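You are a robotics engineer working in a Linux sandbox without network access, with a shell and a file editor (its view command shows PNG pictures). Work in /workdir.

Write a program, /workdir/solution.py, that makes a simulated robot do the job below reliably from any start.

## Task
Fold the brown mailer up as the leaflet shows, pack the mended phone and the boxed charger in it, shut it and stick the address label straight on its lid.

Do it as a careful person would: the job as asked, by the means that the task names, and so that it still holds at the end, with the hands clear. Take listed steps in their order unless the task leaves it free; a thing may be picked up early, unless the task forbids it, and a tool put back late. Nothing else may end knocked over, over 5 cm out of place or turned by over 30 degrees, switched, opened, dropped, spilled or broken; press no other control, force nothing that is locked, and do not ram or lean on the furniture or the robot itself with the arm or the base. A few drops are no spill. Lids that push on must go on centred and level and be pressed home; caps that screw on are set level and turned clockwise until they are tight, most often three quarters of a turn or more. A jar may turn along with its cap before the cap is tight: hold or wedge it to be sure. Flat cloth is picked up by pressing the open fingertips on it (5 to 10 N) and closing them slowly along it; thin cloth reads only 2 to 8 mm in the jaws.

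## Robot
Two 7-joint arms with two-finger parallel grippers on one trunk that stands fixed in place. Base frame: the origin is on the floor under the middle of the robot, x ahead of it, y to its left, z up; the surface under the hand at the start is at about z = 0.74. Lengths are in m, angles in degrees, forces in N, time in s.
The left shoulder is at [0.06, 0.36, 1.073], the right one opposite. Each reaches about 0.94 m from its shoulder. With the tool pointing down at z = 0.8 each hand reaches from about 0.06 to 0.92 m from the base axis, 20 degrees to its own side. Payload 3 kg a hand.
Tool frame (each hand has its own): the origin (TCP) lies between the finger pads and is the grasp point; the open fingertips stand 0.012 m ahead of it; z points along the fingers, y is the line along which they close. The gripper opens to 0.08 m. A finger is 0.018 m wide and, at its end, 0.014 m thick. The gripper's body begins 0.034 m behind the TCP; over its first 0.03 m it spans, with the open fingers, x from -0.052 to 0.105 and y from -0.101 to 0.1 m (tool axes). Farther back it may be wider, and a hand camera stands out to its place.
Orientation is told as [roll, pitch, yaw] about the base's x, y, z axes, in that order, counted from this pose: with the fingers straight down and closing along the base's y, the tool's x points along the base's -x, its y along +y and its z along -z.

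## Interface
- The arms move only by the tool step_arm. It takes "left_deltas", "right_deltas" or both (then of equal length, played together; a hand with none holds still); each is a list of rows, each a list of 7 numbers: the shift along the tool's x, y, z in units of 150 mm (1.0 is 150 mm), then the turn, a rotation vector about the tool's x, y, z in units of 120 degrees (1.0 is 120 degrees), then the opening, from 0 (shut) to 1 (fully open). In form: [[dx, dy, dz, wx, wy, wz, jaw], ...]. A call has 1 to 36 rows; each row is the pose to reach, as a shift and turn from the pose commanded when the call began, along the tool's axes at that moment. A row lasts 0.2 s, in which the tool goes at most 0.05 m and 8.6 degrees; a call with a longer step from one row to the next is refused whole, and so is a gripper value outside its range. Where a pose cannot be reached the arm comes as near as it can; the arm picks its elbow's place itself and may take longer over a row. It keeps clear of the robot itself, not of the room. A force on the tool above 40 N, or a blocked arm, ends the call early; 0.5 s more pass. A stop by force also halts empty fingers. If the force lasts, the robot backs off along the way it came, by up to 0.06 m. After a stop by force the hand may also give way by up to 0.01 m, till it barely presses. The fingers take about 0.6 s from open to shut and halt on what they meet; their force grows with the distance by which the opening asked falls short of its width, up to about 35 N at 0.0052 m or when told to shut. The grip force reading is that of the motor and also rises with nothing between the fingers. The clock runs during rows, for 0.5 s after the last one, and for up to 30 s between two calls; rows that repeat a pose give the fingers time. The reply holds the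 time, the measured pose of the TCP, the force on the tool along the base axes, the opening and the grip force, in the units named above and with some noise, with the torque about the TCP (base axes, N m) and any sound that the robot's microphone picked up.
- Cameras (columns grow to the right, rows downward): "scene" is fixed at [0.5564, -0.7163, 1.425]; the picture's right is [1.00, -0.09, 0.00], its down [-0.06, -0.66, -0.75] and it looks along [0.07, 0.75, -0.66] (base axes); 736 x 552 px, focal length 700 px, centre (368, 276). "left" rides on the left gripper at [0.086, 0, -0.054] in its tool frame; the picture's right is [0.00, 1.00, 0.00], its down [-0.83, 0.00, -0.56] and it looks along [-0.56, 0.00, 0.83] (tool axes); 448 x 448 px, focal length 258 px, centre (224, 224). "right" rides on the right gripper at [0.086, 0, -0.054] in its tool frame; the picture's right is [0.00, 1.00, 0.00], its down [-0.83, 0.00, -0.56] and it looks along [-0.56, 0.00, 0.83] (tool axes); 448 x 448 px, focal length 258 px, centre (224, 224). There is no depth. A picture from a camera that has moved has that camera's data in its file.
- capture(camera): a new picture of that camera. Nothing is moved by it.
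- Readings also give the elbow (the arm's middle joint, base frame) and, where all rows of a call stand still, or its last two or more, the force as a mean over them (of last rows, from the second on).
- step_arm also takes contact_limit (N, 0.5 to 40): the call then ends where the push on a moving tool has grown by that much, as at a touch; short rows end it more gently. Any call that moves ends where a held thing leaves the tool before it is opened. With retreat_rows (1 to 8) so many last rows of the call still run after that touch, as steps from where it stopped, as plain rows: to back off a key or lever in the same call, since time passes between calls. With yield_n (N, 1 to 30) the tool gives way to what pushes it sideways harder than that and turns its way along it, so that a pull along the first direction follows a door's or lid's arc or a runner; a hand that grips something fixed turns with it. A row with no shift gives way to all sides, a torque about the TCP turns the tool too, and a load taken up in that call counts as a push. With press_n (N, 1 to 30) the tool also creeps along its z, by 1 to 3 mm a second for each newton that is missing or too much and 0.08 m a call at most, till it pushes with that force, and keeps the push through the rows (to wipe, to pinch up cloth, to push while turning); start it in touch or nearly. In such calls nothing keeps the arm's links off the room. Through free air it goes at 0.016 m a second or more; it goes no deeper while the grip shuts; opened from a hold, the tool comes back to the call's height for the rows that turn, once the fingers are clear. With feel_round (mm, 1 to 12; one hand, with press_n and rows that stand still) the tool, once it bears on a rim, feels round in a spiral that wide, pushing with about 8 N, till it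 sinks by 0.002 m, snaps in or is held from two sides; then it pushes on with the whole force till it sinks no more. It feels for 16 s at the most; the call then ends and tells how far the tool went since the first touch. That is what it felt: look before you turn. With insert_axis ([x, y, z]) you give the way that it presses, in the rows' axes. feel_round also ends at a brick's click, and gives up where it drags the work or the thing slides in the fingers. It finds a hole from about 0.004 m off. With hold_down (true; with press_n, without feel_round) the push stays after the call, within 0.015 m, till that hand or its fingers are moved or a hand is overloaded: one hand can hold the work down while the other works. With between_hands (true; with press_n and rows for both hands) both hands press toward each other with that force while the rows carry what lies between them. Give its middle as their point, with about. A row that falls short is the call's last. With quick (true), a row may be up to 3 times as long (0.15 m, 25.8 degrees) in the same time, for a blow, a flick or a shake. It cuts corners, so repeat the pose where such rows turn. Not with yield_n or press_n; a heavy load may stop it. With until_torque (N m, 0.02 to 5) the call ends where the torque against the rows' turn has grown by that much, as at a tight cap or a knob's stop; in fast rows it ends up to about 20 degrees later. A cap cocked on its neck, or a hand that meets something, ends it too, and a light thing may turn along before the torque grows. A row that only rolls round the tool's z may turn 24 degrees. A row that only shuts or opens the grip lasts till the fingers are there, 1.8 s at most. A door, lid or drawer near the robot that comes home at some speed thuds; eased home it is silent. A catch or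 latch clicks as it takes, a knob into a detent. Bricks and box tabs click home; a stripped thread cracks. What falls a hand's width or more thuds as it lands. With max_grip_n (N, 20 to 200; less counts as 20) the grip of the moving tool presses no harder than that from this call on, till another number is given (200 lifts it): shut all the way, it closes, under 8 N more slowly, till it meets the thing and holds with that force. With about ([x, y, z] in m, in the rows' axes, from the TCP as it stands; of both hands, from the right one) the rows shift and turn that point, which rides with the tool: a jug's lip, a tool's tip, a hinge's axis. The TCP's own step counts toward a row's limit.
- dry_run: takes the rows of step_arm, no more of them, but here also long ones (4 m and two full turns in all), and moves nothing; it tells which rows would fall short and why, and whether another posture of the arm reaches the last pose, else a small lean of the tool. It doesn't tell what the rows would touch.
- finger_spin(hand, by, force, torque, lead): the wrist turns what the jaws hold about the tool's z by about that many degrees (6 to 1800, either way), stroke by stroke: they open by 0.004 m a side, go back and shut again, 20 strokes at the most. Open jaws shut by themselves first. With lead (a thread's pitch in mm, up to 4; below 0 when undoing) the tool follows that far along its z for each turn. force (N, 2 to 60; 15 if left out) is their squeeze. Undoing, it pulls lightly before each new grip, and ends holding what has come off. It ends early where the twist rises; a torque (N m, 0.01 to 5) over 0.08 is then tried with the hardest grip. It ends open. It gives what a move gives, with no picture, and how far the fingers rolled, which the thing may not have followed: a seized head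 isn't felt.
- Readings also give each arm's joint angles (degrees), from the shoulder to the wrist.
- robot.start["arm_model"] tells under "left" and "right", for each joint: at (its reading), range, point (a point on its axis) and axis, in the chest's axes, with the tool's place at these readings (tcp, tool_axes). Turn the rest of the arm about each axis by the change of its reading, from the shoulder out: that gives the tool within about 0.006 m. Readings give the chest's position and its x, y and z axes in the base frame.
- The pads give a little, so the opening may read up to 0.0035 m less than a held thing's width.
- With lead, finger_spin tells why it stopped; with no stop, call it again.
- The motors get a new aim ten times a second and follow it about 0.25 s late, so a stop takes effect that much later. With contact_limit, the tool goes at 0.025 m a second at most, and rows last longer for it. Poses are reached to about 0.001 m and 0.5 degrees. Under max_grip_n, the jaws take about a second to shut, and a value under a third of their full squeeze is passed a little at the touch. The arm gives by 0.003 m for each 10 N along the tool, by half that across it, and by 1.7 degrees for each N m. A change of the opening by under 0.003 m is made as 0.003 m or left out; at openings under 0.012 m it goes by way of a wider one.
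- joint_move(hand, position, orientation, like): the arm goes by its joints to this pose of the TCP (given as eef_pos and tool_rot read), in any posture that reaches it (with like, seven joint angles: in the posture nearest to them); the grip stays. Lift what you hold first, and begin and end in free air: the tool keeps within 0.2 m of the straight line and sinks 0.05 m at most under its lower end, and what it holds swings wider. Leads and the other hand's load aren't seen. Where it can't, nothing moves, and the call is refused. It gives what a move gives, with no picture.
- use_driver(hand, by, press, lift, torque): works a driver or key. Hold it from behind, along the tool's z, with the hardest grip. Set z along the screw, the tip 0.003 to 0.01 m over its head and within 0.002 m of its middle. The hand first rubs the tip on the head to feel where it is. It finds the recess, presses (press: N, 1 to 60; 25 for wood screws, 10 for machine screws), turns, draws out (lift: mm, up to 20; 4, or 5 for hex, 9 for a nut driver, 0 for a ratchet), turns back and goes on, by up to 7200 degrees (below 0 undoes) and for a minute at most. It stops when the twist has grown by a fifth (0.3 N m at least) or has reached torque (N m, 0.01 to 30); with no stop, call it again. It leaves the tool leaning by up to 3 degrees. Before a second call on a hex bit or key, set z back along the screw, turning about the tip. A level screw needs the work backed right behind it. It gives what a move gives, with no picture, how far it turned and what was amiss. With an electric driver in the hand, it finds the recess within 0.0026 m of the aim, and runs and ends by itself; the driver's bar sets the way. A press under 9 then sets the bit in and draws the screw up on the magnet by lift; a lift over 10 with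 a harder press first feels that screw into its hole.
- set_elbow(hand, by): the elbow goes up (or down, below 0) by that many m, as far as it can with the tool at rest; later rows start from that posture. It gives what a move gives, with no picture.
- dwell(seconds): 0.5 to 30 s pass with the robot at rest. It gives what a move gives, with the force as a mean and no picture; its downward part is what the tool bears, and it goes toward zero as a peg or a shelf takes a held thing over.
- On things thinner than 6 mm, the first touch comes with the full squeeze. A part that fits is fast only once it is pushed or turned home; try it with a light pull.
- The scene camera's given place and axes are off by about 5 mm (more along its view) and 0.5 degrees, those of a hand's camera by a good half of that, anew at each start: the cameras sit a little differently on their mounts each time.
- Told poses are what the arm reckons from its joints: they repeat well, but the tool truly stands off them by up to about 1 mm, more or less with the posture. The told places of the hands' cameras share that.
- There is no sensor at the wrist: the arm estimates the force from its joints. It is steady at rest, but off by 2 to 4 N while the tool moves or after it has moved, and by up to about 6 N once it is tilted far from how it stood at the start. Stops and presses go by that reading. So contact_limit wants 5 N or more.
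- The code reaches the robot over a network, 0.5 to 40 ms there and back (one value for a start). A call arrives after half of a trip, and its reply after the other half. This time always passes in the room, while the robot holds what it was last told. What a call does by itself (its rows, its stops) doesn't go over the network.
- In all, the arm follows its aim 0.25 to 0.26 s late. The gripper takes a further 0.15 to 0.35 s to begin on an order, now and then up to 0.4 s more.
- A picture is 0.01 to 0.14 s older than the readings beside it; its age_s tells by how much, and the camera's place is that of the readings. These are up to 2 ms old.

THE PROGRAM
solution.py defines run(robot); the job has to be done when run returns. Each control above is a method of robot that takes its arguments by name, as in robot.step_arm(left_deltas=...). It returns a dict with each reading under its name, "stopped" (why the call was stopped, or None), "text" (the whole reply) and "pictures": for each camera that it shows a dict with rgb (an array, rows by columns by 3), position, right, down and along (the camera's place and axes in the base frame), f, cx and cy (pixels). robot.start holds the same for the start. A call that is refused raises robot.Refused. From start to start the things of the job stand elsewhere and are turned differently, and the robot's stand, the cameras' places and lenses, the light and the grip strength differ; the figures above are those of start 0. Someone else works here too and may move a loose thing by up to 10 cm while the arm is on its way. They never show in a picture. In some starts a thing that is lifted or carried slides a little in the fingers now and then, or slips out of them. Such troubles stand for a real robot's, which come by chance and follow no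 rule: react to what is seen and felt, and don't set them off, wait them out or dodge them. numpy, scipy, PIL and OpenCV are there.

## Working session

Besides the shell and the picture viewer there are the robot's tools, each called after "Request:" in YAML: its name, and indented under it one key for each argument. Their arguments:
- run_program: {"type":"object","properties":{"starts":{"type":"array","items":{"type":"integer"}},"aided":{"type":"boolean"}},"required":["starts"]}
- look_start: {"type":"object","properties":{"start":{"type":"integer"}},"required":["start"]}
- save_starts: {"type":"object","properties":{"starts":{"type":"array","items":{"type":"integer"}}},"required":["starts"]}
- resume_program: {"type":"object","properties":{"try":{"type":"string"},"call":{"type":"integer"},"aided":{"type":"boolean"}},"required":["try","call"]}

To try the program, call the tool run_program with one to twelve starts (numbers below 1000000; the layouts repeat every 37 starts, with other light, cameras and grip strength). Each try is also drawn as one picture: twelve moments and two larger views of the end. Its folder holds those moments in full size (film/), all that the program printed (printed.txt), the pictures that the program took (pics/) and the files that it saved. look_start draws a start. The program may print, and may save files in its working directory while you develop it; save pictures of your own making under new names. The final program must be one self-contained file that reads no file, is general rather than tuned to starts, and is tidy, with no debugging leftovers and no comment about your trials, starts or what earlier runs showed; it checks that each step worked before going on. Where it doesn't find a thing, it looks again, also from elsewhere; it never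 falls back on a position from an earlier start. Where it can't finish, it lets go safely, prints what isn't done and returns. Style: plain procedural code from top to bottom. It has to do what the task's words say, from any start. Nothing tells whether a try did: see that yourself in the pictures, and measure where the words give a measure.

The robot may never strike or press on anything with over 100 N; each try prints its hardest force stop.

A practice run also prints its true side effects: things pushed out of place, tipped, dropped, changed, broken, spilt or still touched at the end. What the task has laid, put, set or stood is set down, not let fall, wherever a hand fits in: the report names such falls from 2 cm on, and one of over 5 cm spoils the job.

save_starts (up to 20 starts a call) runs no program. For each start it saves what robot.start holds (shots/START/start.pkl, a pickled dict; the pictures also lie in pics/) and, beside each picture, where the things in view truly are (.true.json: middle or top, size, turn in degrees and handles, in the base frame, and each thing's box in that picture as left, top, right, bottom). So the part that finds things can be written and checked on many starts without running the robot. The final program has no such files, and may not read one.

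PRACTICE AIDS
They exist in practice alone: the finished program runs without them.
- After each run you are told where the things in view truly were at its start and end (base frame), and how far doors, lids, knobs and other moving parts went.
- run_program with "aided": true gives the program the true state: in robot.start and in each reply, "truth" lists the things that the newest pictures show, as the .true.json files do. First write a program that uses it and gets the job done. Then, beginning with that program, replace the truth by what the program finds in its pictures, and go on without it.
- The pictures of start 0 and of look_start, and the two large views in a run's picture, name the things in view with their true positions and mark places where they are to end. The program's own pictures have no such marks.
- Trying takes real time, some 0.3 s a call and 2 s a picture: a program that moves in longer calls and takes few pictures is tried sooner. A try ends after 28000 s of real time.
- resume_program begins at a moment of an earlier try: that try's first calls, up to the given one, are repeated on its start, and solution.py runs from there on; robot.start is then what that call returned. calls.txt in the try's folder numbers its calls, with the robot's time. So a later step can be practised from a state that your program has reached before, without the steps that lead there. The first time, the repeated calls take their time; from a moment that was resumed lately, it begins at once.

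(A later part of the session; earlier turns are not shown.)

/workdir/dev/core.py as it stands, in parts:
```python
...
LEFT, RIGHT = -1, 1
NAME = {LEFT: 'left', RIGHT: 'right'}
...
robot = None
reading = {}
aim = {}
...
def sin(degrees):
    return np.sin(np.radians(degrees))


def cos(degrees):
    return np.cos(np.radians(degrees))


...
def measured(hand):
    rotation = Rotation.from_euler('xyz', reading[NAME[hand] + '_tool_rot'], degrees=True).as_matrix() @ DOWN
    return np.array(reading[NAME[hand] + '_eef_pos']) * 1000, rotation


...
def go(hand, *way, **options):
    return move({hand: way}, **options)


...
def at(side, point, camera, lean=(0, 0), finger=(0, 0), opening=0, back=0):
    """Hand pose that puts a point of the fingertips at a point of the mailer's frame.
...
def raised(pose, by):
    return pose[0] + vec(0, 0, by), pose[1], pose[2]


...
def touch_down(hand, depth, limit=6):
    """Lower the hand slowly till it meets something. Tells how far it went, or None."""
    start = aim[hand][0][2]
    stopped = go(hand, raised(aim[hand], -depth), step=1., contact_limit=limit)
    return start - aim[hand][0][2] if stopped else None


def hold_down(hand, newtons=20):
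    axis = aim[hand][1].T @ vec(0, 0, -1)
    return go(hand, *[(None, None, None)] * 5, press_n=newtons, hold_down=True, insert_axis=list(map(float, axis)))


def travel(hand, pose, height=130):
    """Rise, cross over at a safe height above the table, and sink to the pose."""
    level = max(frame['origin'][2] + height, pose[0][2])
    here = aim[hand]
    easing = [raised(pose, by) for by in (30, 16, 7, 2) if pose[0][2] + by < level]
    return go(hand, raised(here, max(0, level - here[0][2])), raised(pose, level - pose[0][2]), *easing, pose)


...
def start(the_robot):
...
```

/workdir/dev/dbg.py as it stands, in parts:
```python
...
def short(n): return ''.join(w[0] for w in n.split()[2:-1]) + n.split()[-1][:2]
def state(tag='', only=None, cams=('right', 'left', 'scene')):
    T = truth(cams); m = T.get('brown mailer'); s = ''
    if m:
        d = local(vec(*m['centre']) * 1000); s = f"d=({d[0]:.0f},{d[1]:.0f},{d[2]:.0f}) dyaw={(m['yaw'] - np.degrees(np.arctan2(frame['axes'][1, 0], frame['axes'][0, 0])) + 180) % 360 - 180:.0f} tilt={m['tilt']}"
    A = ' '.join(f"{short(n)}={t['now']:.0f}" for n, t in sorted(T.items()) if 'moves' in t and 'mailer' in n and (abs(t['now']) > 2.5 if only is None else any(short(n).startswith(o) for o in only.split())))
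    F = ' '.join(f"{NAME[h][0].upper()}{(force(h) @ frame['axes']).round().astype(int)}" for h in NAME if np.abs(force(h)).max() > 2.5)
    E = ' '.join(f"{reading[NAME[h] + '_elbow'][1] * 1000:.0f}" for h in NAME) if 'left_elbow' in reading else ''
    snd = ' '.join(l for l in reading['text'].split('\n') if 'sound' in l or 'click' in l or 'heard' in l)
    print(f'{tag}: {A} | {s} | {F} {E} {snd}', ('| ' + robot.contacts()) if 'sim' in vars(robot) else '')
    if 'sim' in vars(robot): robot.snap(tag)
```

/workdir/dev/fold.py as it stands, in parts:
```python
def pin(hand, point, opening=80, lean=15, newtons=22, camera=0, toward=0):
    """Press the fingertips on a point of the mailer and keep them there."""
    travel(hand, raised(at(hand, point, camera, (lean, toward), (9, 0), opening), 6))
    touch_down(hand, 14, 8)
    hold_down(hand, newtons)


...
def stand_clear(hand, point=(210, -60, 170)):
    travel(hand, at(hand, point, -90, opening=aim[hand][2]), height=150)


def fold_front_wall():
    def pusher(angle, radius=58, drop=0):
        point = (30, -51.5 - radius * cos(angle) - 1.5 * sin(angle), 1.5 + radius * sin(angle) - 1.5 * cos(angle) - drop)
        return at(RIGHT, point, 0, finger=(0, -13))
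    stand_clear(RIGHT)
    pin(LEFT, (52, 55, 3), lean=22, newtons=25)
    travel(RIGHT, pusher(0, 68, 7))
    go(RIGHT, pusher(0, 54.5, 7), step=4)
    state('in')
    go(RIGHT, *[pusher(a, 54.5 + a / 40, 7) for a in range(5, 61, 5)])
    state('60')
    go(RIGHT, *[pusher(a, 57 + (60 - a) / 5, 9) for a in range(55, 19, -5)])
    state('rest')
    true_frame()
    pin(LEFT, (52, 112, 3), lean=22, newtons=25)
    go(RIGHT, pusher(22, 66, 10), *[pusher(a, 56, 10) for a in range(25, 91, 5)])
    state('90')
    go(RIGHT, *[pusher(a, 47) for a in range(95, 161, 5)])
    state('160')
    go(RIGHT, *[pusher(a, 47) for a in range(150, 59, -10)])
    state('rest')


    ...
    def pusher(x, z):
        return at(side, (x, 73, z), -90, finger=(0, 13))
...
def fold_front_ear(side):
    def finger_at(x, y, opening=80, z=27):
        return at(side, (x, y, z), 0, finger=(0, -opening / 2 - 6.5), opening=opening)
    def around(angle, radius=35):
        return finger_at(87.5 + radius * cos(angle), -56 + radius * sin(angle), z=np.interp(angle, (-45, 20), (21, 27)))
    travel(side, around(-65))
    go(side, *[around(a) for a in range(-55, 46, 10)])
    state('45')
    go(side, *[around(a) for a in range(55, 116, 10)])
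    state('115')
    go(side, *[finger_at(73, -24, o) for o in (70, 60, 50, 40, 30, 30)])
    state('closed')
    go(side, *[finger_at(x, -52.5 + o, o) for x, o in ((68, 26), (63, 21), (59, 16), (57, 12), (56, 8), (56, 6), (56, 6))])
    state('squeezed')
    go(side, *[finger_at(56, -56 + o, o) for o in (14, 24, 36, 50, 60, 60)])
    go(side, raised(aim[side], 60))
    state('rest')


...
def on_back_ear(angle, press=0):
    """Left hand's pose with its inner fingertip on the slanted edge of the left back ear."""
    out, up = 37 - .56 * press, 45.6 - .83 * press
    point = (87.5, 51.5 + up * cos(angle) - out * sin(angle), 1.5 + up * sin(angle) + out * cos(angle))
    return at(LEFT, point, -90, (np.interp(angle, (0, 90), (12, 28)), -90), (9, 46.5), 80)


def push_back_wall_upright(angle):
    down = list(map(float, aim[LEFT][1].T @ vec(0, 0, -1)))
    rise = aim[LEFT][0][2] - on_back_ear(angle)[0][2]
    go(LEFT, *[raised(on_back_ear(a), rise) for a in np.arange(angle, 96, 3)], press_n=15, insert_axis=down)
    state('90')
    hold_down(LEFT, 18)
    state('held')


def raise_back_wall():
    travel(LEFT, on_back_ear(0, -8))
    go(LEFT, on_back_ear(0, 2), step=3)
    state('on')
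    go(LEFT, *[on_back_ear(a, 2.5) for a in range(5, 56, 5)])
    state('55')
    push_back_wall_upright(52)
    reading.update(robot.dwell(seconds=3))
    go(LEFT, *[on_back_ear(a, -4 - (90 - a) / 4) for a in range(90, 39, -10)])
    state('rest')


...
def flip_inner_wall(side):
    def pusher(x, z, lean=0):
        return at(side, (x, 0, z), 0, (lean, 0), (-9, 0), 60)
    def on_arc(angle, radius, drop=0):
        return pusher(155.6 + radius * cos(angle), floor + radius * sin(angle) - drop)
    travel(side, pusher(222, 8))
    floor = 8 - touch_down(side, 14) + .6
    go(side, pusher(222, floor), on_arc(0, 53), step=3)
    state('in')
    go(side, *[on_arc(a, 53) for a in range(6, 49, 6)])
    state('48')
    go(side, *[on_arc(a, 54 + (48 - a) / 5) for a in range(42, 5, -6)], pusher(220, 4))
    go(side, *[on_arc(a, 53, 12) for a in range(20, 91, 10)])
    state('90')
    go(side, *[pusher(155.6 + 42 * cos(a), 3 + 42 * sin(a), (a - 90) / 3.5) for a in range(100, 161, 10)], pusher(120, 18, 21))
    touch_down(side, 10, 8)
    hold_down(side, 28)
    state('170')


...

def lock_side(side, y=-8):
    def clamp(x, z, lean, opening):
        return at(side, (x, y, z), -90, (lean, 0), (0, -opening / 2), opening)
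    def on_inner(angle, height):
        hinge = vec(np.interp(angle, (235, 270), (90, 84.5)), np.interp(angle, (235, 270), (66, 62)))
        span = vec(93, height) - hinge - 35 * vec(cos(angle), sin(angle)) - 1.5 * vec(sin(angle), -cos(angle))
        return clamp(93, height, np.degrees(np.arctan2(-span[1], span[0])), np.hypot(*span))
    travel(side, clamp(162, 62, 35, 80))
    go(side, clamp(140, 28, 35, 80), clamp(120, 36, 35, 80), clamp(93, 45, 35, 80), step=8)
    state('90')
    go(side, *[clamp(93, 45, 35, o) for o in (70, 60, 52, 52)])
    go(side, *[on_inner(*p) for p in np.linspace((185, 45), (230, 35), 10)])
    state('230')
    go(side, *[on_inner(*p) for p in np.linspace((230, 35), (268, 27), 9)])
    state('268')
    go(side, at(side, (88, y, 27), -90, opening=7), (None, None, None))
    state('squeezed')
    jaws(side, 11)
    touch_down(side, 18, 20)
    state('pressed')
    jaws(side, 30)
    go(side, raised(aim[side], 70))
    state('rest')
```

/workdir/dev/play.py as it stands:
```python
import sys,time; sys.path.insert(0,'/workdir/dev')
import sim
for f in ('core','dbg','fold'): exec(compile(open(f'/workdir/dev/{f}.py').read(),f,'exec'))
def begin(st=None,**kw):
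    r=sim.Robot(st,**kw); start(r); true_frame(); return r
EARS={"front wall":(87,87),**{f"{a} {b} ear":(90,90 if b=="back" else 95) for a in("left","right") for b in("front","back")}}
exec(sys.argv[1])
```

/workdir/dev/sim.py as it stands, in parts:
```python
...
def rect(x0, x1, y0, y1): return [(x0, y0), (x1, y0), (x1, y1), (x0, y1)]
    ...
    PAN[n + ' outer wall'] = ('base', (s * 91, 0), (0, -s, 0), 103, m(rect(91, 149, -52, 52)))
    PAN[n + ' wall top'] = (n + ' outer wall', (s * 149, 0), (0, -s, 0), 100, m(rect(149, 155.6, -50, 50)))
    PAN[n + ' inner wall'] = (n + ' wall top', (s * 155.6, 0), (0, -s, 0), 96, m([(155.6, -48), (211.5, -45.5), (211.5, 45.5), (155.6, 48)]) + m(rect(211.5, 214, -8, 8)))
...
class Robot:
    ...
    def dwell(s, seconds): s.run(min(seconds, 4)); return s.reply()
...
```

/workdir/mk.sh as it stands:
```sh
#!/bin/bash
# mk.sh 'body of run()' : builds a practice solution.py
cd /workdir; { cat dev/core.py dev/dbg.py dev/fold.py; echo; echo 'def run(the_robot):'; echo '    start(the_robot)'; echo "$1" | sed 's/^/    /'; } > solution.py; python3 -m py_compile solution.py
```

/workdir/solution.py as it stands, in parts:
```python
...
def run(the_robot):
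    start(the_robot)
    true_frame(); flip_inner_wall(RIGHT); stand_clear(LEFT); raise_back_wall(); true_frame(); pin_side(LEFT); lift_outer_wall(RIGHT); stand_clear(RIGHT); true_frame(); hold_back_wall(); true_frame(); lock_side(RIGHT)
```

View /workdir/view/a.png

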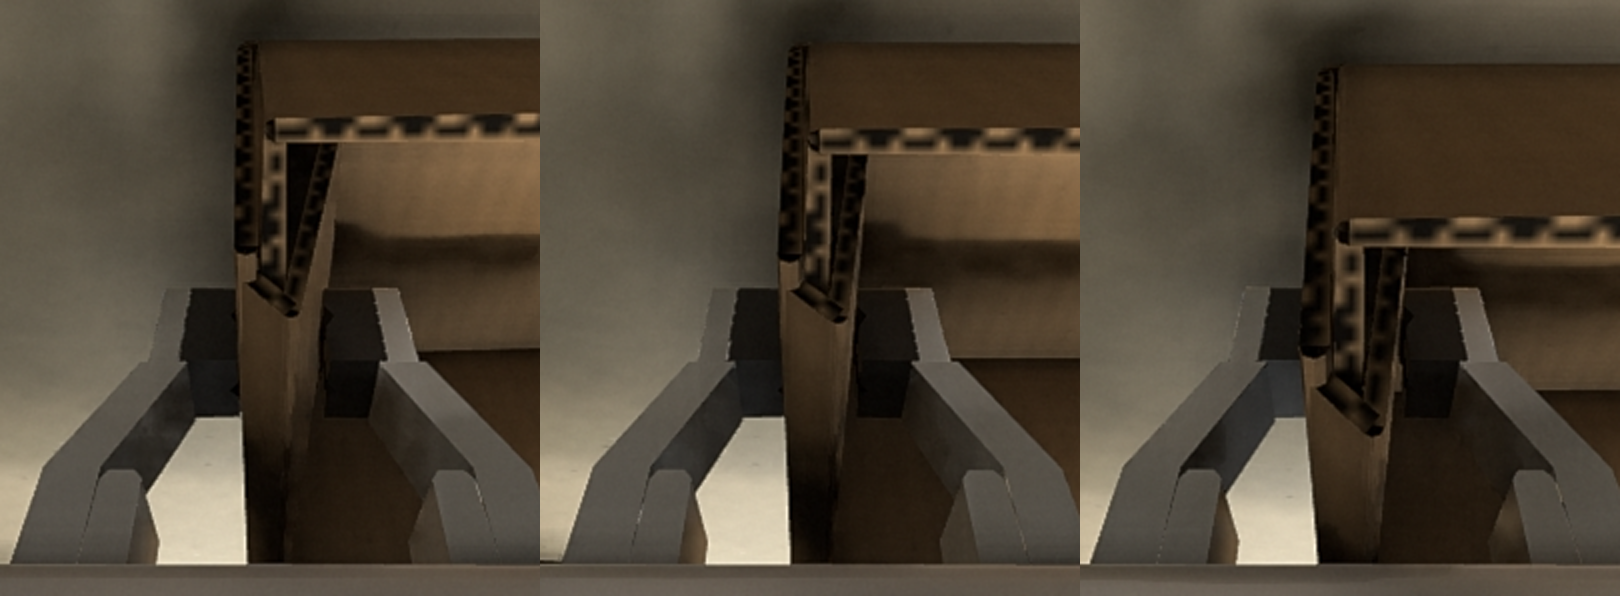

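```bash
cd /workdir
cat runs/021_start2/printed.txt | cut -c1-150 | head -24; ls runs/021_start2; tail -12 runs/021_start2/solution.py 2>/dev/null
```

```text
in:  | d=(0,1,1) dyaw=0 tilt=0 | L[-4 -7 21] R[ 4  1 -1] 
48: rbea=47 | d=(0,1,1) dyaw=0 tilt=0 | L[-4 -6 20] R[ 5 -2  1] 
rest: rbea=20 | d=(0,1,1) dyaw=0 tilt=0 | L[-4 -6 21] 
90: rbea=92 | d=(0,1,2) dyaw=0 tilt=0 | L[-5 -8 23] 
170: rbea=172 | d=(0,1,1) dyaw=0 tilt=0 | L[-4 -7 23] R[ 4 -4  8] 
rest: rbea=89 | d=(0,1,2) dyaw=0 tilt=0 | L[-3 -6 23] 
[ 449. -131.  740.]
   STOP stopped in row 16 (left hand): the force on the tool passed its limit at 40 N (the readings are from after the stop); the commanded pose is no
in: rbea=88 | d=(1,1,1) dyaw=0 tilt=0 | L[-7 -5 24] R[ 0 -9  2] 
60: fwa=56 rbea=88 | d=(1,1,1) dyaw=1 tilt=0 | L[-6 -4 23] R[ 5 -9  0] 
rest: fwa=25 rbea=88 | d=(1,1,1) dyaw=1 tilt=0 | L[-6 -5 26] 
   STOP stopped in row 8 (left hand): the force on the tool passed its limit at 40 N (the readings are from after the stop); the commanded pose is now
90: fwa=88 rbea=88 | d=(1,1,2) dyaw=0 tilt=0 | L[-5 -9 25] R[ 0 -7  2] 
160: fwa=145 rbea=88 rfea=-13 | d=(1,1,1) dyaw=0 tilt=0 | L[-4 -7 24] R[  2 -19  27] 
rest: fwa=75 lfea=-3 rbea=88 rfea=-3 | d=(1,1,2) dyaw=0 tilt=0 | L[-5 -8 26] 
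   STOP stopped in row 10 (left hand): the force on the tool passed its limit at 40 N (the readings are from after the stop); the commanded pose is no
45: fwa=87 lfea=-13 rbea=88 rfea=64 | d=(0,0,1) dyaw=0 tilt=0 | L[-3 -7 21] 
115: fwa=76 lfea=-4 rfea=132 | d=(0,0,1) dyaw=0 tilt=0 | L[-4 -7 21] 
closed: fwa=80 lfea=-4 rbea=88 rfea=134 | d=(0,0,2) dyaw=0 tilt=0 | L[-3 -7 21] 
squeezed: fwa=82 lfea=-8 rbea=88 rfea=172 | d=(-0,-1,2) dyaw=-1 tilt=0 | L[-4 -6 21] R[ 2  4 -2] 
rest: fwa=75 lfea=-4 rbea=88 rfea=96 | d=(-0,-1,1) dyaw=0 tilt=0 | L[-3 -5 20] 
   STOP the left arm fell short
in: fwa=75 lfea=-4 rbea=88 rfea=96 | d=(0,0,1) dyaw=0 tilt=0 | R[-2 -1 21] 
48: fwa=75 lbea=48 lfea=-4 rbea=88 rfea=96 | d=(0,0,1) dyaw=0 tilt=0 | L[-5 -3  4] R[-2 -1 22] 
calls.txt
film
film.png
pics
printed.txt
solution.py
    go(hand, (origin + change @ (place - frame['origin']), change @ rotation, 0), step=20, swing=6)
    go(hand, raised(aim[hand], -2))
    jaws(hand, 30)
    go(hand, raised(aim[hand], 60))

def run(the_robot):
    start(the_robot)
    true_frame(); stand_clear(RIGHT); pin_side(LEFT); flip_back_ear(RIGHT); stand_clear(LEFT); true_frame()
    slide_mailer(RIGHT, RIGHT, vec(450, -130, 740), spin(-90)); true_frame(); print(frame['origin'])
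    fold_front_wall()
    stand_clear(RIGHT); pin_side(LEFT); true_frame(); fold_front_ear(RIGHT)
    stand_clear(LEFT); pin_side(RIGHT); true_frame(); flip_back_ear(LEFT); true_frame(); fold_front_ear(LEFT)
```

```bash
cd /workdir; python3 - <<'E'
s=open('dev/fold.py').read()
s=s.replace("""    go(RIGHT, *[pusher(a, 47) for a in range(95, 161, 5)])
    state('160')
    go(RIGHT, *[pusher(a, 47) for a in range(150, 59, -10)])
""","""    go(RIGHT, *[pusher(a, 50) for a in range(95, 141, 5)], at(RIGHT, (30, -4, 37), 0))
    state('140', 'f l r')
    for n in (20, 30, 30):
        go(RIGHT, *[(None, None, None)] * 15, press_n=n, hold_down=True)
        state(f'{n}', 'fw lfe rfe')
    for k in range(3):
        reading.update(robot.dwell(seconds=5))
        state('dwell', 'fw lfe rfe')
    aim[RIGHT] = (*measured(RIGHT), 0)
    go(RIGHT, *[pusher(a, 50) for a in range(140, 59, -10)])
""")
open('dev/fold.py','w').write(s)
s=open('dev/dbg.py').read()
s=s.replace("cams=('right', 'left', 'scene')):\n    T","cams=('right', 'left')):\n    T")
s=s.replace("""    E = ' '.join(f"{reading[NAME[h] + '_elbow'][1] * 1000:.0f}" for h in NAME) if 'left_elbow' in reading else ''\n""","    E = ''\n")
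open('dev/dbg.py','w').write(s)
E
./mk.sh "elbow_out(RIGHT, vec(560, -250, 980)); elbow_out(LEFT, vec(500, 150, 980))
true_frame(); stand_clear(RIGHT); pin_side(LEFT); flip_back_ear(RIGHT); stand_clear(LEFT); true_frame()
slide_mailer(RIGHT, RIGHT, vec(450, -130, 740), spin(-90)); true_frame(); print(frame['origin'])
fold_front_wall()"
```

```text
(no output)
```

Request:
run_program:
  starts: [2]
  aided: true

```text
start 2: the program ran to its end; ended at 111 s after 82 calls; force stops 0; side effects: parcel back is still touched; parcel lid is still touched; picture: runs/029_start2/film.png
truly, at the start (base frame, m): brown mailer middle [0.515, -0.114, 0.741], turned -87.0 degrees; mended phone middle [0.464, 0.164, 0.748], turned -140.0 degrees; brown mailer inside top [0.519, -0.114, 0.743], turned -87.0 degrees; boxed charger middle [0.675, 0.098, 0.749], turned -34.0 degrees; address label middle [0.684, -0.37, 0.815], turned -94.0 degrees; brown mailer right inner wall middle [0.524, -0.298, 0.741], turned to -0.0 degrees (shut 90.0, open 0.0); brown mailer right wall top middle [0.522, -0.266, 0.741], turned to -0.0 degrees (shut 90.0, open 0.0); brown mailer right outer wall middle [0.521, -0.234, 0.741], turned to -0.0 degrees (shut 90.0, open 0.0); label feeder middle [0.729, -0.374, 0.777], turned -94.0 degrees; brown mailer right back ear middle [0.599, -0.22, 0.741], turned to 0.0 degrees (shut 90.0, open 0.0); keypad middle [0.615, 0.37, 0.756], turned -90.0 degrees; brown mailer right front ear middle [0.441, -0.228, 0.741], turned to -0.0 degrees (shut 90.0, open 0.0); brown mailer right lid wing middle [0.68, -0.207, 0.741], turned to 0.0 degrees (shut 90.0, open 0.0); brown mailer left lid wing middle [0.67, -0.006, 0.741], turned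 to 0.0 degrees (shut 90.0, open 0.0); brown mailer left inner wall middle [0.507, 0.07, 0.741], turned to -0.0 degrees (shut 90.0, open 0.0); brown mailer left back ear middle [0.589, -0.001, 0.741], turned to 0.0 degrees (shut 90.0, open 0.0)
truly, at the end (base frame, m): brown mailer middle [0.462, -0.134, 0.742], turned -86.0 degrees; brown mailer inside top [0.466, -0.134, 0.743], turned -86.0 degrees; address label middle [0.684, -0.37, 0.815], turned -94.0 degrees; brown mailer back wall middle [0.542, -0.128, 0.741], turned to 0.1 degrees (shut 90.0, open 0.0); brown mailer front wall middle [0.415, -0.137, 0.77], turned to 98.1 degrees (shut 90.0, open 0.0); brown mailer lid middle [0.621, -0.122, 0.741], turned to 0.0 degrees (shut 90.0, open 0.0); brown mailer left back ear middle [0.533, -0.018, 0.742], turned to 1.2 degrees (shut 90.0, open 0.0); brown mailer left lid wing middle [0.614, -0.022, 0.742], turned to 0.8 degrees (shut 90.0, open 0.0); brown mailer right front ear middle [0.406, -0.242, 0.771], turned to -45.3 degrees (shut 90.0, open 0.0); brown mailer left front ear middle [0.391, -0.036, 0.771], turned to -45.3 degrees (shut 90.0, open 0.0); brown mailer left outer wall middle [0.453, -0.014, 0.742], turned to 0.7 degrees (shut 90.0, open 0.0); brown mailer tuck flap middle [0.696, -0.117, 0.742], turned to 0.1 degrees (shut 90.0, open 0.0); brown mailer right back ear middle [0.547, -0.216, 0.764], turned to 88.0 degrees (shut 90.0, open 0.0); brown mailer right outer wall middle [0.471, -0.254, 0.742], turned to 0.5 degrees (shut 90.0, open 0.0); brown mailer left wall top middle [0.451, 0.018, 0.742], turned to 0.7 degrees (shut 90.0, open 0.0); brown mailer right lid wing middle [0.629, -0.222, 0.742], turned to 0.3 degrees (shut 90.0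, open 0.0)
truly, parts that move: brown mailer right inner wall turns from 90 (shut) to 0 (open) degrees: -0 at the start, -0 to -0 on the way, -0 at the end; brown mailer right wall top turns from 90 (shut) to 0 (open) degrees: -0 at the start, -0 to -0 on the way, -0 at the end; brown mailer right outer wall turns from 90 (shut) to 0 (open) degrees: -0 at the start, -0 to 0.5 on the way, 0.5 at the end; brown mailer right back ear turns from 90 (shut) to 0 (open) degrees: 0 at the start, 0 to 172 on the way, 88 at the end; brown mailer right front ear turns from 90 (shut) to 0 (open) degrees: -0 at the start, -78.8 to -0 on the way, -45.3 at the end; brown mailer right lid wing turns from 90 (shut) to 0 (open) degrees: 0 at the start, 0 to 0.3 on the way, 0.3 at the end; brown mailer left lid wing turns from 90 (shut) to 0 (open) degrees: 0 at the start, 0 to 0.9 on the way, 0.8 at the end; brown mailer left inner wall turns from 90 (shut) to 0 (open) degrees: -0 at the start, -0 to -0 on the way, -0 at the end
in:  | d=(0,0,1) dyaw=0 tilt=0 | L[-4 -4 23] R[ 7 -1  1]   
48: rbea=48 | d=(0,1,1) dyaw=0 tilt=0 | L[-4 -4 22] R[ 6 -1  1]   
rest: rbea=20 | d=(0,1,1) dyaw=0 tilt=0 | L[-5 -5 23]   
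90: rbea=93 | d=(0,1,2) dyaw=0 tilt=0 | L[-4 -5 23]   
170: rbea=172 | d=(0,1,1) dyaw=0 tilt=0 | L[-4 -4 22] R[3 0 9]   
rest: rbea=89 | d=(0,1,2) dyaw=0 tilt=0 | L[-4 -3 22]   
[ 449. -131.  740.]
in: rbea=88 | d=(0,0,1) dyaw=0 tilt=0 | L[ 0 -4 24] R[-1 -9 -1]   
60: fwa=56 rbea=88 | d=(0,1,1) dyaw=0 tilt=0 | L[ 0 -4 24] R[ 2 -8 -3]   
rest: fwa=25 rbea=88 | d=(0,1,1) dyaw=0 tilt=0 | L[-1 -5 25]   
90: fwa=88 rbea=88 | d=(1,1,2) dyaw=0 tilt=0 | L[-6 -6 25] R[-1 -5 -1]   
140: fwa=141 lbea=1 llwi=1 lowa=0 li=0 rbea=88 rfea=-5 rowa=0 rwto=-0 | d=(3,13,6) dyaw=4 tilt=5 | L[-6  8 24] R[  6 -17   5]   
20: fwa=151 rfea=-34 | d=(3,12,1) dyaw=4 tilt=0 | L[-6  8 24] R[  6 -14  20]   
30: fwa=163 lfea=-78 rfea=-78 | d=(3,12,1) dyaw=4 tilt=0 | L[-6  8 24] R[ 8 -4 28]   
30: fwa=164 lfea=-79 rfea=-79 | d=(3,12,1) dyaw=4 tilt=0 | L[-6  8 24] R[ 8 -5 31]   
dwell: fwa=164 lfea=-79 rfea=-79 | d=(3,12,1) dyaw=4 tilt=0 | L[-6  8 23] R[ 8 -6 32]   
dwell: fwa=164 lfea=-79 rfea=-79 | d=(3,12,1) dyaw=4 tilt=0 | L[-6  7 24] R[ 7 -5 29]   
dwell: fwa=164 lfea=-79 rfea=-79 | d=(3,12,1) dyaw=4 tilt=0 | L[-6  8 24] R[ 7 -5 30]   
rest: fwa=98 lfea=-45 rbea=88 rfea=-45 | d=(3,12,2) dyaw=4 tilt=0 | L[-6  6 25]
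```

```bash
cd /workdir
python3 - <<'E'
s=open('dev/fold.py').read()
a=s.index("    go(RIGHT, *[pusher(a, 50) for a in range(95, 141, 5)]"); b=s.index("    state('rest')",a)
s=s[:a]+"""    go(RIGHT, *[pusher(a, 56) for a in range(95, 116, 5)], *[on_top(a) for a in range(118, 146, 4)])
    state('142', 'fw lfe rfe')
    go(RIGHT, *[raised(on_top(a), on_top(142)[0][2] - on_top(a)[0][2]) for a in np.linspace(142, 164, 20)], press_n=30, hold_down=True)
    state('164', 'fw lfe rfe')
    reading.update(robot.dwell(seconds=3))
    go(RIGHT, *[on_top(a) for a in range(150, 95, -10)], raised(on_top(100), 20))
"""+s[b:]
s=s.replace("""    stand_clear(RIGHT)
    pin(LEFT, (52, 55, 3)""","""    def on_top(angle):
        return at(RIGHT, (30, -53 - 58 * cos(angle), 2.5 + 58 * sin(angle)), 0, finger=(0, -3))
    stand_clear(RIGHT)
    pin(LEFT, (52, 55, 3)""")
s=s.replace("travel(side, around(-65))\n    go(side, *[around(a) for a in range(-55, 46, 10)])","travel(side, around(-85))\n    go(side, *[around(a) for a in range(-75, 46, 10)])")
s=s.replace("(lean, 0), (-9, 0), 60)","(lean, 0), (-9, 0), 76)").replace("    hold_down(side, 28)\n","    hold_down(side, 30)\n")
s=s.replace("def push_back_wall_upright(angle):","def push_back_wall_upright(angle, last=95):").replace("np.arange(angle, 96, 3)","np.linspace(angle, last, 16)").replace("push_back_wall_upright(52)","push_back_wall_upright(52, 99)")
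s=s.replace("on_back_ear(a, 2.5) for a in range(5, 56, 5)","on_back_ear(a, 2) for a in range(5, 56, 5)")
s+='''

def bend_lid_back():
    def pusher(angle):
        return at(RIGHT, (62, 50 + 72 * sin(angle), 61 + 72 * cos(angle)), -90, (np.interp(angle, (0, 60), (30, 0)), -90), (-9, 0))
    travel(RIGHT, pusher(-35), 170)
    go(RIGHT, *[pusher(a) for a in range(-25, 96, 10)])
    state('lid')
    go(RIGHT, *[pusher(a) for a in range(85, 0, -12)])
    state('rest')


def pin_wall_top(side):
    travel(side, at(side, (88, -10, 68), -90, (0, 0), (0, 46.5), 80))
    touch_down(side, 14, 8)
    hold_down(side, 25)
'''
s=s.replace("def lock_side(side, y=-8)","def lock_side(side, y=-12)")
open('dev/fold.py','w').write(s)
s=open('dev/sim.py').read()
s=s.replace("rect(149, 155.6, -50, 50)","rect(149, 155.6, -48, 48)")
open('dev/sim.py','w').write(s)
E
time python3 dev/play.py "
r=begin(angles=EARS); r.view.update(az=-60,el=20,c=(20,20,60),w=420); r.quiet='L'
pin_side(LEFT); flip_inner_wall(RIGHT); stand_clear(LEFT); raise_back_wall(); true_frame(); pin_side(LEFT); lift_outer_wall(RIGHT); stand_clear(RIGHT); true_frame(); hold_back_wall(); true_frame();r.frames=[]; bend_lid_back(); r.save('up3'); lock_side(RIGHT); r.sheet(8,4)" | tail -n +6 | sed 's/fwa=87//;s/lfea=95//' | cut -c1-220
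```

```text
55: bwa=42  lbea=91  rbea=90 rfea=95 riwa=157 rwto=23 | d=(-1,-3,1) dyaw=1 tilt=0 | L[ 0  3 10] R[ 1 -1 30]   | R.pad+/riwa=15 R.pad-/riwa=16 riwa/rowa=43
90: bwa=87  lbea=90  rbea=90 rfea=95 riwa=157 rwto=23 | d=(-1,-3,1) dyaw=1 tilt=0 | L[ 0 -6 16] R[ 0  0 30]   | R.pad+/riwa=15 R.pad-/riwa=15 riwa/rowa=43
held: bwa=90  lbea=90  rbea=90 rfea=95 riwa=157 rwto=23 | d=(-1,-3,1) dyaw=1 tilt=0 | L[ 0 -8 18] R[ 0  0 30]   | R.pad+/riwa=15 R.pad-/riwa=15 riwa/rowa=43
rest: bwa=46  lbea=90  rbea=90 rfea=95 riwa=157 rwto=23 | d=(-1,-3,1) dyaw=1 tilt=0 | R[ 0  0 30]   | R.pad+/riwa=15 R.pad-/riwa=15 riwa/rowa=43
in: bwa=46  lbea=90  rbea=90 rfea=95 riwa=114 rwto=9 | d=(-0,-0,1) dyaw=0 tilt=0 | L[-1  0 22] R[14  0  1]   | R.pad+/riwa=15 R.pad+/table=3 R.pad-/riwa=15 R.pad-/table=3 riwa/rowa=43
48: bwa=46  lbea=90  rbea=90 rfea=95 riwa=99 rowa=49 rwto=7 | d=(-1,-0,1) dyaw=0 tilt=0 | L[-2  0 22] R[3 0 1]   | R.pad+/riwa=7 R.pad+/rwto=6 R.pad-/riwa=7 R.pad-/rwto=5
90: bwa=46  lbea=90  rbea=90 rfea=95 riwa=99 rowa=89 rwto=6 | d=(-1,-0,1) dyaw=0 tilt=0 | L[-1  0 22]   | R.pad+/rowa=1 R.pad+/rwto=4 R.pad-/rwto=4 R.slant+/rwto=6 R.slant-/rwto=6
rest: bwa=46  lbea=90  rbea=90 rfea=95 riwa=99 rowa=50 rwto=6 | d=(-1,-0,1) dyaw=0 tilt=0 | L[ 0  0 22]   | 
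touch: bwa=46  lbea=90  rbea=90 rfea=95 riwa=99 rowa=50 rwto=6 | d=(0,-0,1) dyaw=0 tilt=0 |    | 
90: bwa=91  lbea=90  rbea=90 rfea=95 riwa=99 rowa=50 rwto=6 | d=(-0,0,1) dyaw=0 tilt=0 | L[ 0 -2 15]   | base/lbea=4 base/rbea=4
held: bwa=91  lbea=90  rbea=90 rfea=95 riwa=99 rowa=50 rwto=6 | d=(-0,0,1) dyaw=0 tilt=0 | L[-1 -4 18]   | base/lbea=4 base/rbea=3
lid: bwa=89  lbea=90  li=-95 rbea=90 rfea=95 riwa=99 rowa=50 rwto=6 | d=(1,1,2) dyaw=1 tilt=0 | L[ 0 -7 18]   | R.pad+/lid=3 R.pad-/lid=2 R.sensor/tfl=1 bwa/llwi=3 bwa/rlwi=3 base/lbea=2 base/rbea=2
rest: bwa=89  lbea=91  li=-56 rbea=90 rfea=95 riwa=99 rowa=50 rwto=6 | d=(1,1,2) dyaw=1 tilt=0 | L[ 0 -9 18]   | R.pad-/lid=2 bwa/llwi=3 bwa/rlwi=3
90: bwa=88  lbea=93  li=-56 rbea=90 rfea=95 riwa=99 rowa=89 rwto=6 | d=(0,2,2) dyaw=0 tilt=0 | L[ 0 -9 18]   | R.pad-/rowa=1
230: bwa=90 fwa=88 lbea=95  li=-56 rbea=90 rfea=90 riwa=130 rowa=88 rwto=9 | d=(-1,2,2) dyaw=-0 tilt=0 | L[  0 -10  18]   | R.pad+/riwa=1 R.pad-/rowa=6 rbea/rowa=4
268: bwa=89 fwa=88 lbea=95  li=-56 rbea=90 rfea=90 riwa=126 rowa=91 rwto=50 | d=(-0,3,1) dyaw=-0 tilt=0 | L[  0 -10  18] R[-6  0  3]   | R.pad+/riwa=10 R.pad-/rowa=3 rbea/riwa=25 rbea/rowa=20 rfea/riwa=28 rfea/rowa=24
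squeezed: bwa=89 fwa=88 lbea=96  li=-56 rbea=90 rfea=90 riwa=124 rowa=91 rwto=55 | d=(-0,3,1) dyaw=-0 tilt=0 | L[  0 -10  18] R[-4  0  2]   | R.pad+/riwa=16 R.pad-/rowa=14 rbea/riwa=36 rbea/rowa=32 rfea/riwa=33 rfea/rowa
pressed: bwa=89 fwa=88 lbea=98  li=-56 rbea=89 rfea=89 riwa=89 rowa=90 rwto=90 | d=(-0,3,1) dyaw=-0 tilt=0 | L[  1 -10  18] R[-4  0 20]   | R.body/rwto=20 R.pad+/riwa=11 R.pad-/rowa=5 rbea/riwa=25 rbea/rowa=24 rfea/riwa=
rest: bwa=89 fwa=88 lbea=99  li=-56 rbea=89 rfea=89 riwa=90 rowa=86 rwto=50 | d=(-0,3,2) dyaw=-0 tilt=0 | L[  1 -10  18]   | R.body/rwto=22 R.pad+/riwa=1 rbea/riwa=3 rfea/riwa=2
real	0m25.118s
user	0m25.181s
sys	0m0.060s
```

```bash
cd /workdir; python3 - <<'E'
s=open('dev/dbg.py').read()
s+='''
class Counted:
    def __init__(s, r, n=0): s.r = r; s.n = n; s.start = r.start; s.Refused = r.Refused
    def __getattr__(s, k):
        f = getattr(s.r, k)
        def g(**kw):
            s.n += 1; out = f(**kw)
            extra = [l for l in out.get('text', '').split('\\n') if 'sound' in l or 'click' in l or 'thud' in l]
            if extra: print('   SOUND', s.n, extra)
            return out
        return g
def mark(tag): print(f'== {tag} @{getattr(robot, "n", "")}')
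'''
s=s.replace("""    snd = ' '.join(l for l in reading['text'].split('\\n') if 'sound' in l or 'click' in l or 'heard' in l)\n""","    snd = ''\n")
open('dev/dbg.py','w').write(s)
E
cat > mk.sh <<'E'
#!/bin/bash
# mk.sh 'body of run()' [first call number] : builds a practice solution.py
cd /workdir; { cat dev/core.py dev/dbg.py dev/fold.py $EXTRA; echo; echo 'def run(the_robot):'; echo "    start(Counted(the_robot, ${2:-0}))"; echo "$1" | sed 's/^/    /'; } > solution.py; python3 -m py_compile solution.py
E
./mk.sh "elbow_out(RIGHT, vec(560, -250, 980)); elbow_out(LEFT, vec(500, 150, 980))
true_frame(); stand_clear(RIGHT); pin_side(LEFT); flip_back_ear(RIGHT); stand_clear(LEFT); true_frame()
slide_mailer(RIGHT, RIGHT, vec(450, -130, 740), spin(-90)); true_frame(); mark('front')
fold_front_wall()
stand_clear(RIGHT); true_frame(); mark('ears'); pin_side(LEFT); true_frame(); fold_front_ear(RIGHT)
stand_clear(LEFT); pin_side(RIGHT); true_frame(); flip_back_ear(LEFT); true_frame(); fold_front_ear(LEFT)
stand_clear(RIGHT); true_frame(); mark('side'); pin_side(LEFT); true_frame()
flip_inner_wall(RIGHT); stand_clear(LEFT); true_frame(); raise_back_wall(); true_frame(); pin_side(LEFT); true_frame(); lift_outer_wall(RIGHT); stand_clear(RIGHT); true_frame(); mark('hold'); hold_back_wall(); true_frame(); bend_lid_back(); mark('lock'); true_frame(); lock_side(RIGHT)"
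```

```text
(no output)
```

Request:
run_program:
  starts: [2]
  aided: true

```text
start 2: the program ran to its end; ended at 286 s after 239 calls; force stops 4, the hardest at 43 N; side effects: parcel is still touched; parcel left side is still touched; parcel left inner is still touched; picture: runs/030_start2/film.png
truly, at the start (base frame, m): brown mailer middle [0.515, -0.114, 0.741], turned -87.0 degrees; mended phone middle [0.464, 0.164, 0.748], turned -140.0 degrees; brown mailer inside top [0.519, -0.114, 0.743], turned -87.0 degrees; boxed charger middle [0.675, 0.098, 0.749], turned -34.0 degrees; address label middle [0.684, -0.37, 0.815], turned -94.0 degrees; brown mailer right inner wall middle [0.524, -0.298, 0.741], turned to -0.0 degrees (shut 90.0, open 0.0); brown mailer right wall top middle [0.522, -0.266, 0.741], turned to -0.0 degrees (shut 90.0, open 0.0); brown mailer right outer wall middle [0.521, -0.234, 0.741], turned to -0.0 degrees (shut 90.0, open 0.0); label feeder middle [0.729, -0.374, 0.777], turned -94.0 degrees; brown mailer right back ear middle [0.599, -0.22, 0.741], turned to 0.0 degrees (shut 90.0, open 0.0); keypad middle [0.615, 0.37, 0.756], turned -90.0 degrees; brown mailer right front ear middle [0.441, -0.228, 0.741], turned to -0.0 degrees (shut 90.0, open 0.0); brown mailer right lid wing middle [0.68, -0.207, 0.741], turned to 0.0 degrees (shut 90.0, open 0.0); brown mailer left lid wing middle [0.67, -0.006, 0.741], turned to 0.0 degrees (shut 90.0, open 0.0); brown mailer left inner wall middle [0.507, 0.07, 0.741], turned to -0.0 degrees (shut 90.0, open 0.0); brown mailer left back ear middle [0.589, -0.001, 0.741], turned to 0.0 degrees (shut 90.0, open 0.0)
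truly, at the end (base frame, m): brown mailer middle [0.517, -0.109, 0.742], turned -90.0 degrees; mended phone middle [0.464, 0.164, 0.748], turned -140.0 degrees; brown mailer inside top [0.521, -0.109, 0.743], turned -90.0 degrees; boxed charger middle [0.626, 0.177, 0.749], turned -27.0 degrees; address label middle [0.684, -0.37, 0.815], turned -94.0 degrees; brown mailer left wall top middle [0.517, 0.043, 0.741], turned to -0.2 degrees (shut 90.0, open 0.0); brown mailer left outer wall middle [0.517, 0.011, 0.741], turned to 0.2 degrees (shut 90.0, open 0.0); brown mailer left back ear middle [0.596, 0.001, 0.742], turned to 1.0 degrees (shut 90.0, open 0.0); brown mailer left inner wall middle [0.517, 0.075, 0.741], turned to 0.2 degrees (shut 90.0, open 0.0); brown mailer right front ear middle [0.466, -0.219, 0.77], turned to 0.8 degrees (shut 90.0, open 0.0); brown mailer right inner wall middle [0.517, -0.262, 0.77], turned to 93.4 degrees (shut 90.0, open 0.0); brown mailer right outer wall middle [0.517, -0.229, 0.742], turned to -0.6 degrees (shut 90.0, open 0.0); brown mailer right wall top middle [0.517, -0.262, 0.742], turned to 2.8 degrees (shut 90.0, open 0.0); brown mailer right back ear middle [0.596, -0.198, 0.764], turned to 87.6 degrees (shut 90.0, open 0.0); brown mailer front wall middle [0.465, -0.109, 0.77], turned to 90.1 degrees (shut 90.0, open 0.0); brown mailer left lid wing middle [0.677, -0.009, 0.742], turned to 1.1 degrees (shut 90.0, open 0.0)
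truly, parts that move: brown mailer right inner wall turns from 90 (shut) to 0 (open) degrees: -0 at the start, -0 to 155.6 on the way, 93.4 at the end; brown mailer right wall top turns from 90 (shut) to 0 (open) degrees: -0 at the start, -0 to 18 on the way, 2.8 at the end; brown mailer right outer wall turns from 90 (shut) to 0 (open) degrees: -0 at the start, -8.9 to 3 on the way, -0.6 at the end; brown mailer right back ear turns from 90 (shut) to 0 (open) degrees: 0 at the start, 0 to 172 on the way, 87.6 at the end; brown mailer right front ear turns from 90 (shut) to 0 (open) degrees: -0 at the start, -74.4 to 19.5 on the way, 0.8 at the end; brown mailer right lid wing turns from 90 (shut) to 0 (open) degrees: 0 at the start, 0 to 0.1 on the way, 0.1 at the end; brown mailer left lid wing turns from 90 (shut) to 0 (open) degrees: 0 at the start, 0 to 1.4 on the way, 1.1 at the end; brown mailer left inner wall turns from 90 (shut) to 0 (open) degrees: -0 at the start, -0 to 0.5 on the way, 0.2 at the end
0 | L[-4 -6 21] R[ 6  1 -2]   
48: fwa=93 lfea=-29 rbea=88 riwa=29 rwto=18 | d=(0,0,1) dyaw=0 tilt=0 | L[-4 -5 21] R[ 7 -2  1]   
90: fwa=93 lfea=-29 rbea=88 riwa=75 rwto=15 | d=(0,0,1) dyaw=0 tilt=0 | L[-4 -5 21]   
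   STOP stopped in row 8 (right hand): the force on the tool passed its limit at 41
170: fwa=94 lfea=-29 rbea=88 riwa=156 rwto=6 | d=(-6,1,2) dyaw=0 tilt=0 | L[-1 -1  3] R[-2 -5 29]   
on: rbea=88 riwa=156 rwto=6 | d=(-0,1,2) dyaw=0 tilt=0 | L[ 3 -2 -1] R[ 0 -4 29]   
55: lfea=-29 rbea=88 riwa=156 rwto=6 | d=(-0,1,2) dyaw=0 tilt=0 | R[ 0 -5 31]   
90: lfea=-38 rbea=88 riwa=156 rwto=6 | d=(1,-3,2) dyaw=1 tilt=0 | L[ 0 14 22] R[ 1 -5 30]   
held: lfea=-38 rbea=88 riwa=156 rwto=6 | d=(1,-3,2) dyaw=2 tilt=0 | L[ 0 11 18] R[ 1 -5 30]   
rest: lfea=-38 rbea=88 riwa=156 rwto=6 | d=(1,-3,2) dyaw=1 tilt=0 | R[ 0 -5 31]   
in: fwa=85 lfea=-38 rbea=88 riwa=102 rwto=6 | d=(0,0,1) dyaw=0 tilt=0 | L[-5 -7 23] R[ 6 -1  1]   
   STOP the right arm fell short [155.6   1.4  61. ] of [142.2  -0.   60.6] [-112.9, -35.6, 128.9, 134.3, 51.8, 34.3, -115.0]left_still pressing with: 22 right joints allow a turn about the tool's z of: [240.0, -120.0]
48: fwa=91 lbea=9 lfea=-41 lowa=10 rbea=88 riwa=103 rowa=3 rwto=14 | d=(-4,1,17) dyaw=0 tilt=10 | L[-11  -7  23] R[30 -2  3]   
   STOP stopped in row 3 (right hand): the force on the tool passed its limit at 43
90: fwa=90 lfea=-38 rbea=88 riwa=94 rwto=5 | d=(-10,1,2) dyaw=0 tilt=0 | L[ 0 -4  5]   
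rest: fwa=90 lfea=-38 rbea=88 riwa=93 rwto=5 | d=(-10,1,1) dyaw=0 tilt=0 | L[ 0 -2  4] R[-3 -1 -1]   
== hold @198
touch: fwa=90 lfea=-38 riwa=93 | d=(0,0,2) dyaw=0 tilt=0 | R[-3 -1  0]   
90: fwa=90 lfea=-38 riwa=93 | d=(-0,-20,2) dyaw=0 tilt=0 | L[-1 10 23]   
held: fwa=90 lfea=-38 riwa=93 | d=(-0,-21,2) dyaw=0 tilt=0 | L[-2  8 18]   
lid: lfea=-38 rbea=88 | d=(-0,-1,2) dyaw=0 tilt=0 | L[-3  6 19]   
rest: lfea=-38 rbea=88 riwa=93 | d=(-0,-1,2) dyaw=0 tilt=0 | L[-2  7 19]   
== lock @216
90: fwa=90 lfea=-38 rbea=88 riwa=138 rwto=9 | d=(-0,-1,2) dyaw=0 tilt=0 | L[-1  6 18]   
230: fwa=90 lfea=-38 rbea=88 riwa=94 rwto=5 | d=(-0,-1,2) dyaw=0 tilt=0 | L[-2  6 19]   
268: fwa=90 lfea=-38 rbea=88 riwa=94 rwto=5 | d=(-0,-1,2) dyaw=0 tilt=0 | L[-2  6 19]   
squeezed: fwa=90 lfea=-38 rbea=88 riwa=94 rwto=5 | d=(-0,-1,2) dyaw=0 tilt=0 | L[-2  5 19]   
pressed: fwa=90 lfea=-38 rbea=88 riwa=99 | d=(-0,-1,2) dyaw=0 tilt=0 | L[-1  5 19] R[-2 -3 10]   
rest: fwa=90 lfea=-38 rbea=88 riwa=93 rwto=3 | d=(-0,-1,2) dyaw=0 tilt=0 | L[-2  4 19]
```

```bash
cd /workdir; head -32 runs/030_start2/printed.txt | tail -n +7 | cut -c1-130
```

```text
== front @37
in: rbea=88 | d=(1,-0,1) dyaw=0 tilt=0 | L[-6 -5 25] R[  2 -10   0]   
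60: fwa=57 rbea=88 | d=(1,-0,1) dyaw=0 tilt=0 | L[-5 -4 25] R[ 1 -7  0]   
rest: fwa=25 rbea=88 | d=(1,-0,1) dyaw=0 tilt=0 | L[-5 -5 26]   
90: fwa=88 rbea=88 | d=(1,-0,2) dyaw=0 tilt=0 | L[-3 -4 25] R[ 0 -6  1]   
142: fwa=143 rfea=-10 | d=(2,3,8) dyaw=1 tilt=8 | L[-4  0 25] R[  6 -22  11]   
   STOP stopped in row 20 (right hand): the force on the tool passed its limit at 4
164: fwa=161 lfea=-74 rfea=-74 | d=(1,12,1) dyaw=1 tilt=0 | L[-1  2  4] R[ 2 -5  7]   
rest: fwa=94 lfea=-38 rbea=88 rfea=-38 | d=(2,13,2) dyaw=2 tilt=0 | L[-2  0  5]   
== ears @70
45: fwa=118 lfea=-44 rfea=20 rowa=-9 rwto=5 | d=(-1,4,5) dyaw=1 tilt=2 | L[-5 -2 22] R[15 -7  3]   
115: fwa=108 lfea=-39 rfea=5 | d=(-9,19,1) dyaw=8 tilt=0 | L[-12  -2  23]   
closed: fwa=108 lfea=-39 rfea=5 | d=(-9,20,2) dyaw=8 tilt=0 | L[-10  -1  22]   
squeezed: fwa=94 lfea=-39 rfea=5 | d=(-8,19,1) dyaw=8 tilt=0 | L[-10  -1  22]   
rest: fwa=94 lfea=-39 | d=(-10,33,2) dyaw=14 tilt=0 | L[-1  1 22]   
   STOP stopped in row 12 (left hand): the force on the tool passed its limit at 40
in: fwa=94 lfea=-39 | d=(0,1,2) dyaw=1 tilt=0 |    
48: fwa=94 | d=(0,1,2) dyaw=1 tilt=0 |    
rest: fwa=94 rbea=88 | d=(0,1,2) dyaw=1 tilt=0 |    
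90: fwa=94 | d=(0,1,1) dyaw=1 tilt=0 |    
170: fwa=94 | d=(0,1,1) dyaw=1 tilt=0 |    
rest: fwa=94 | d=(0,1,1) dyaw=1 tilt=0 | L[-1 -3 -2]   
45: fwa=100 lfea=-20 rbea=88 | d=(6,19,1) dyaw=-8 tilt=0 | L[-3 -4  2]   
115: fwa=97 lfea=-29 rbea=88 | d=(8,26,2) dyaw=-11 tilt=0 |    
closed: fwa=95 lfea=-29 rbea=88 | d=(9,27,1) dyaw=-11 tilt=0 | L[-1 -3  0]   
squeezed: fwa=94 lfea=-29 rbea=88 | d=(9,28,1) dyaw=-11 tilt=0 | L[ 0 -3 -1]   
```

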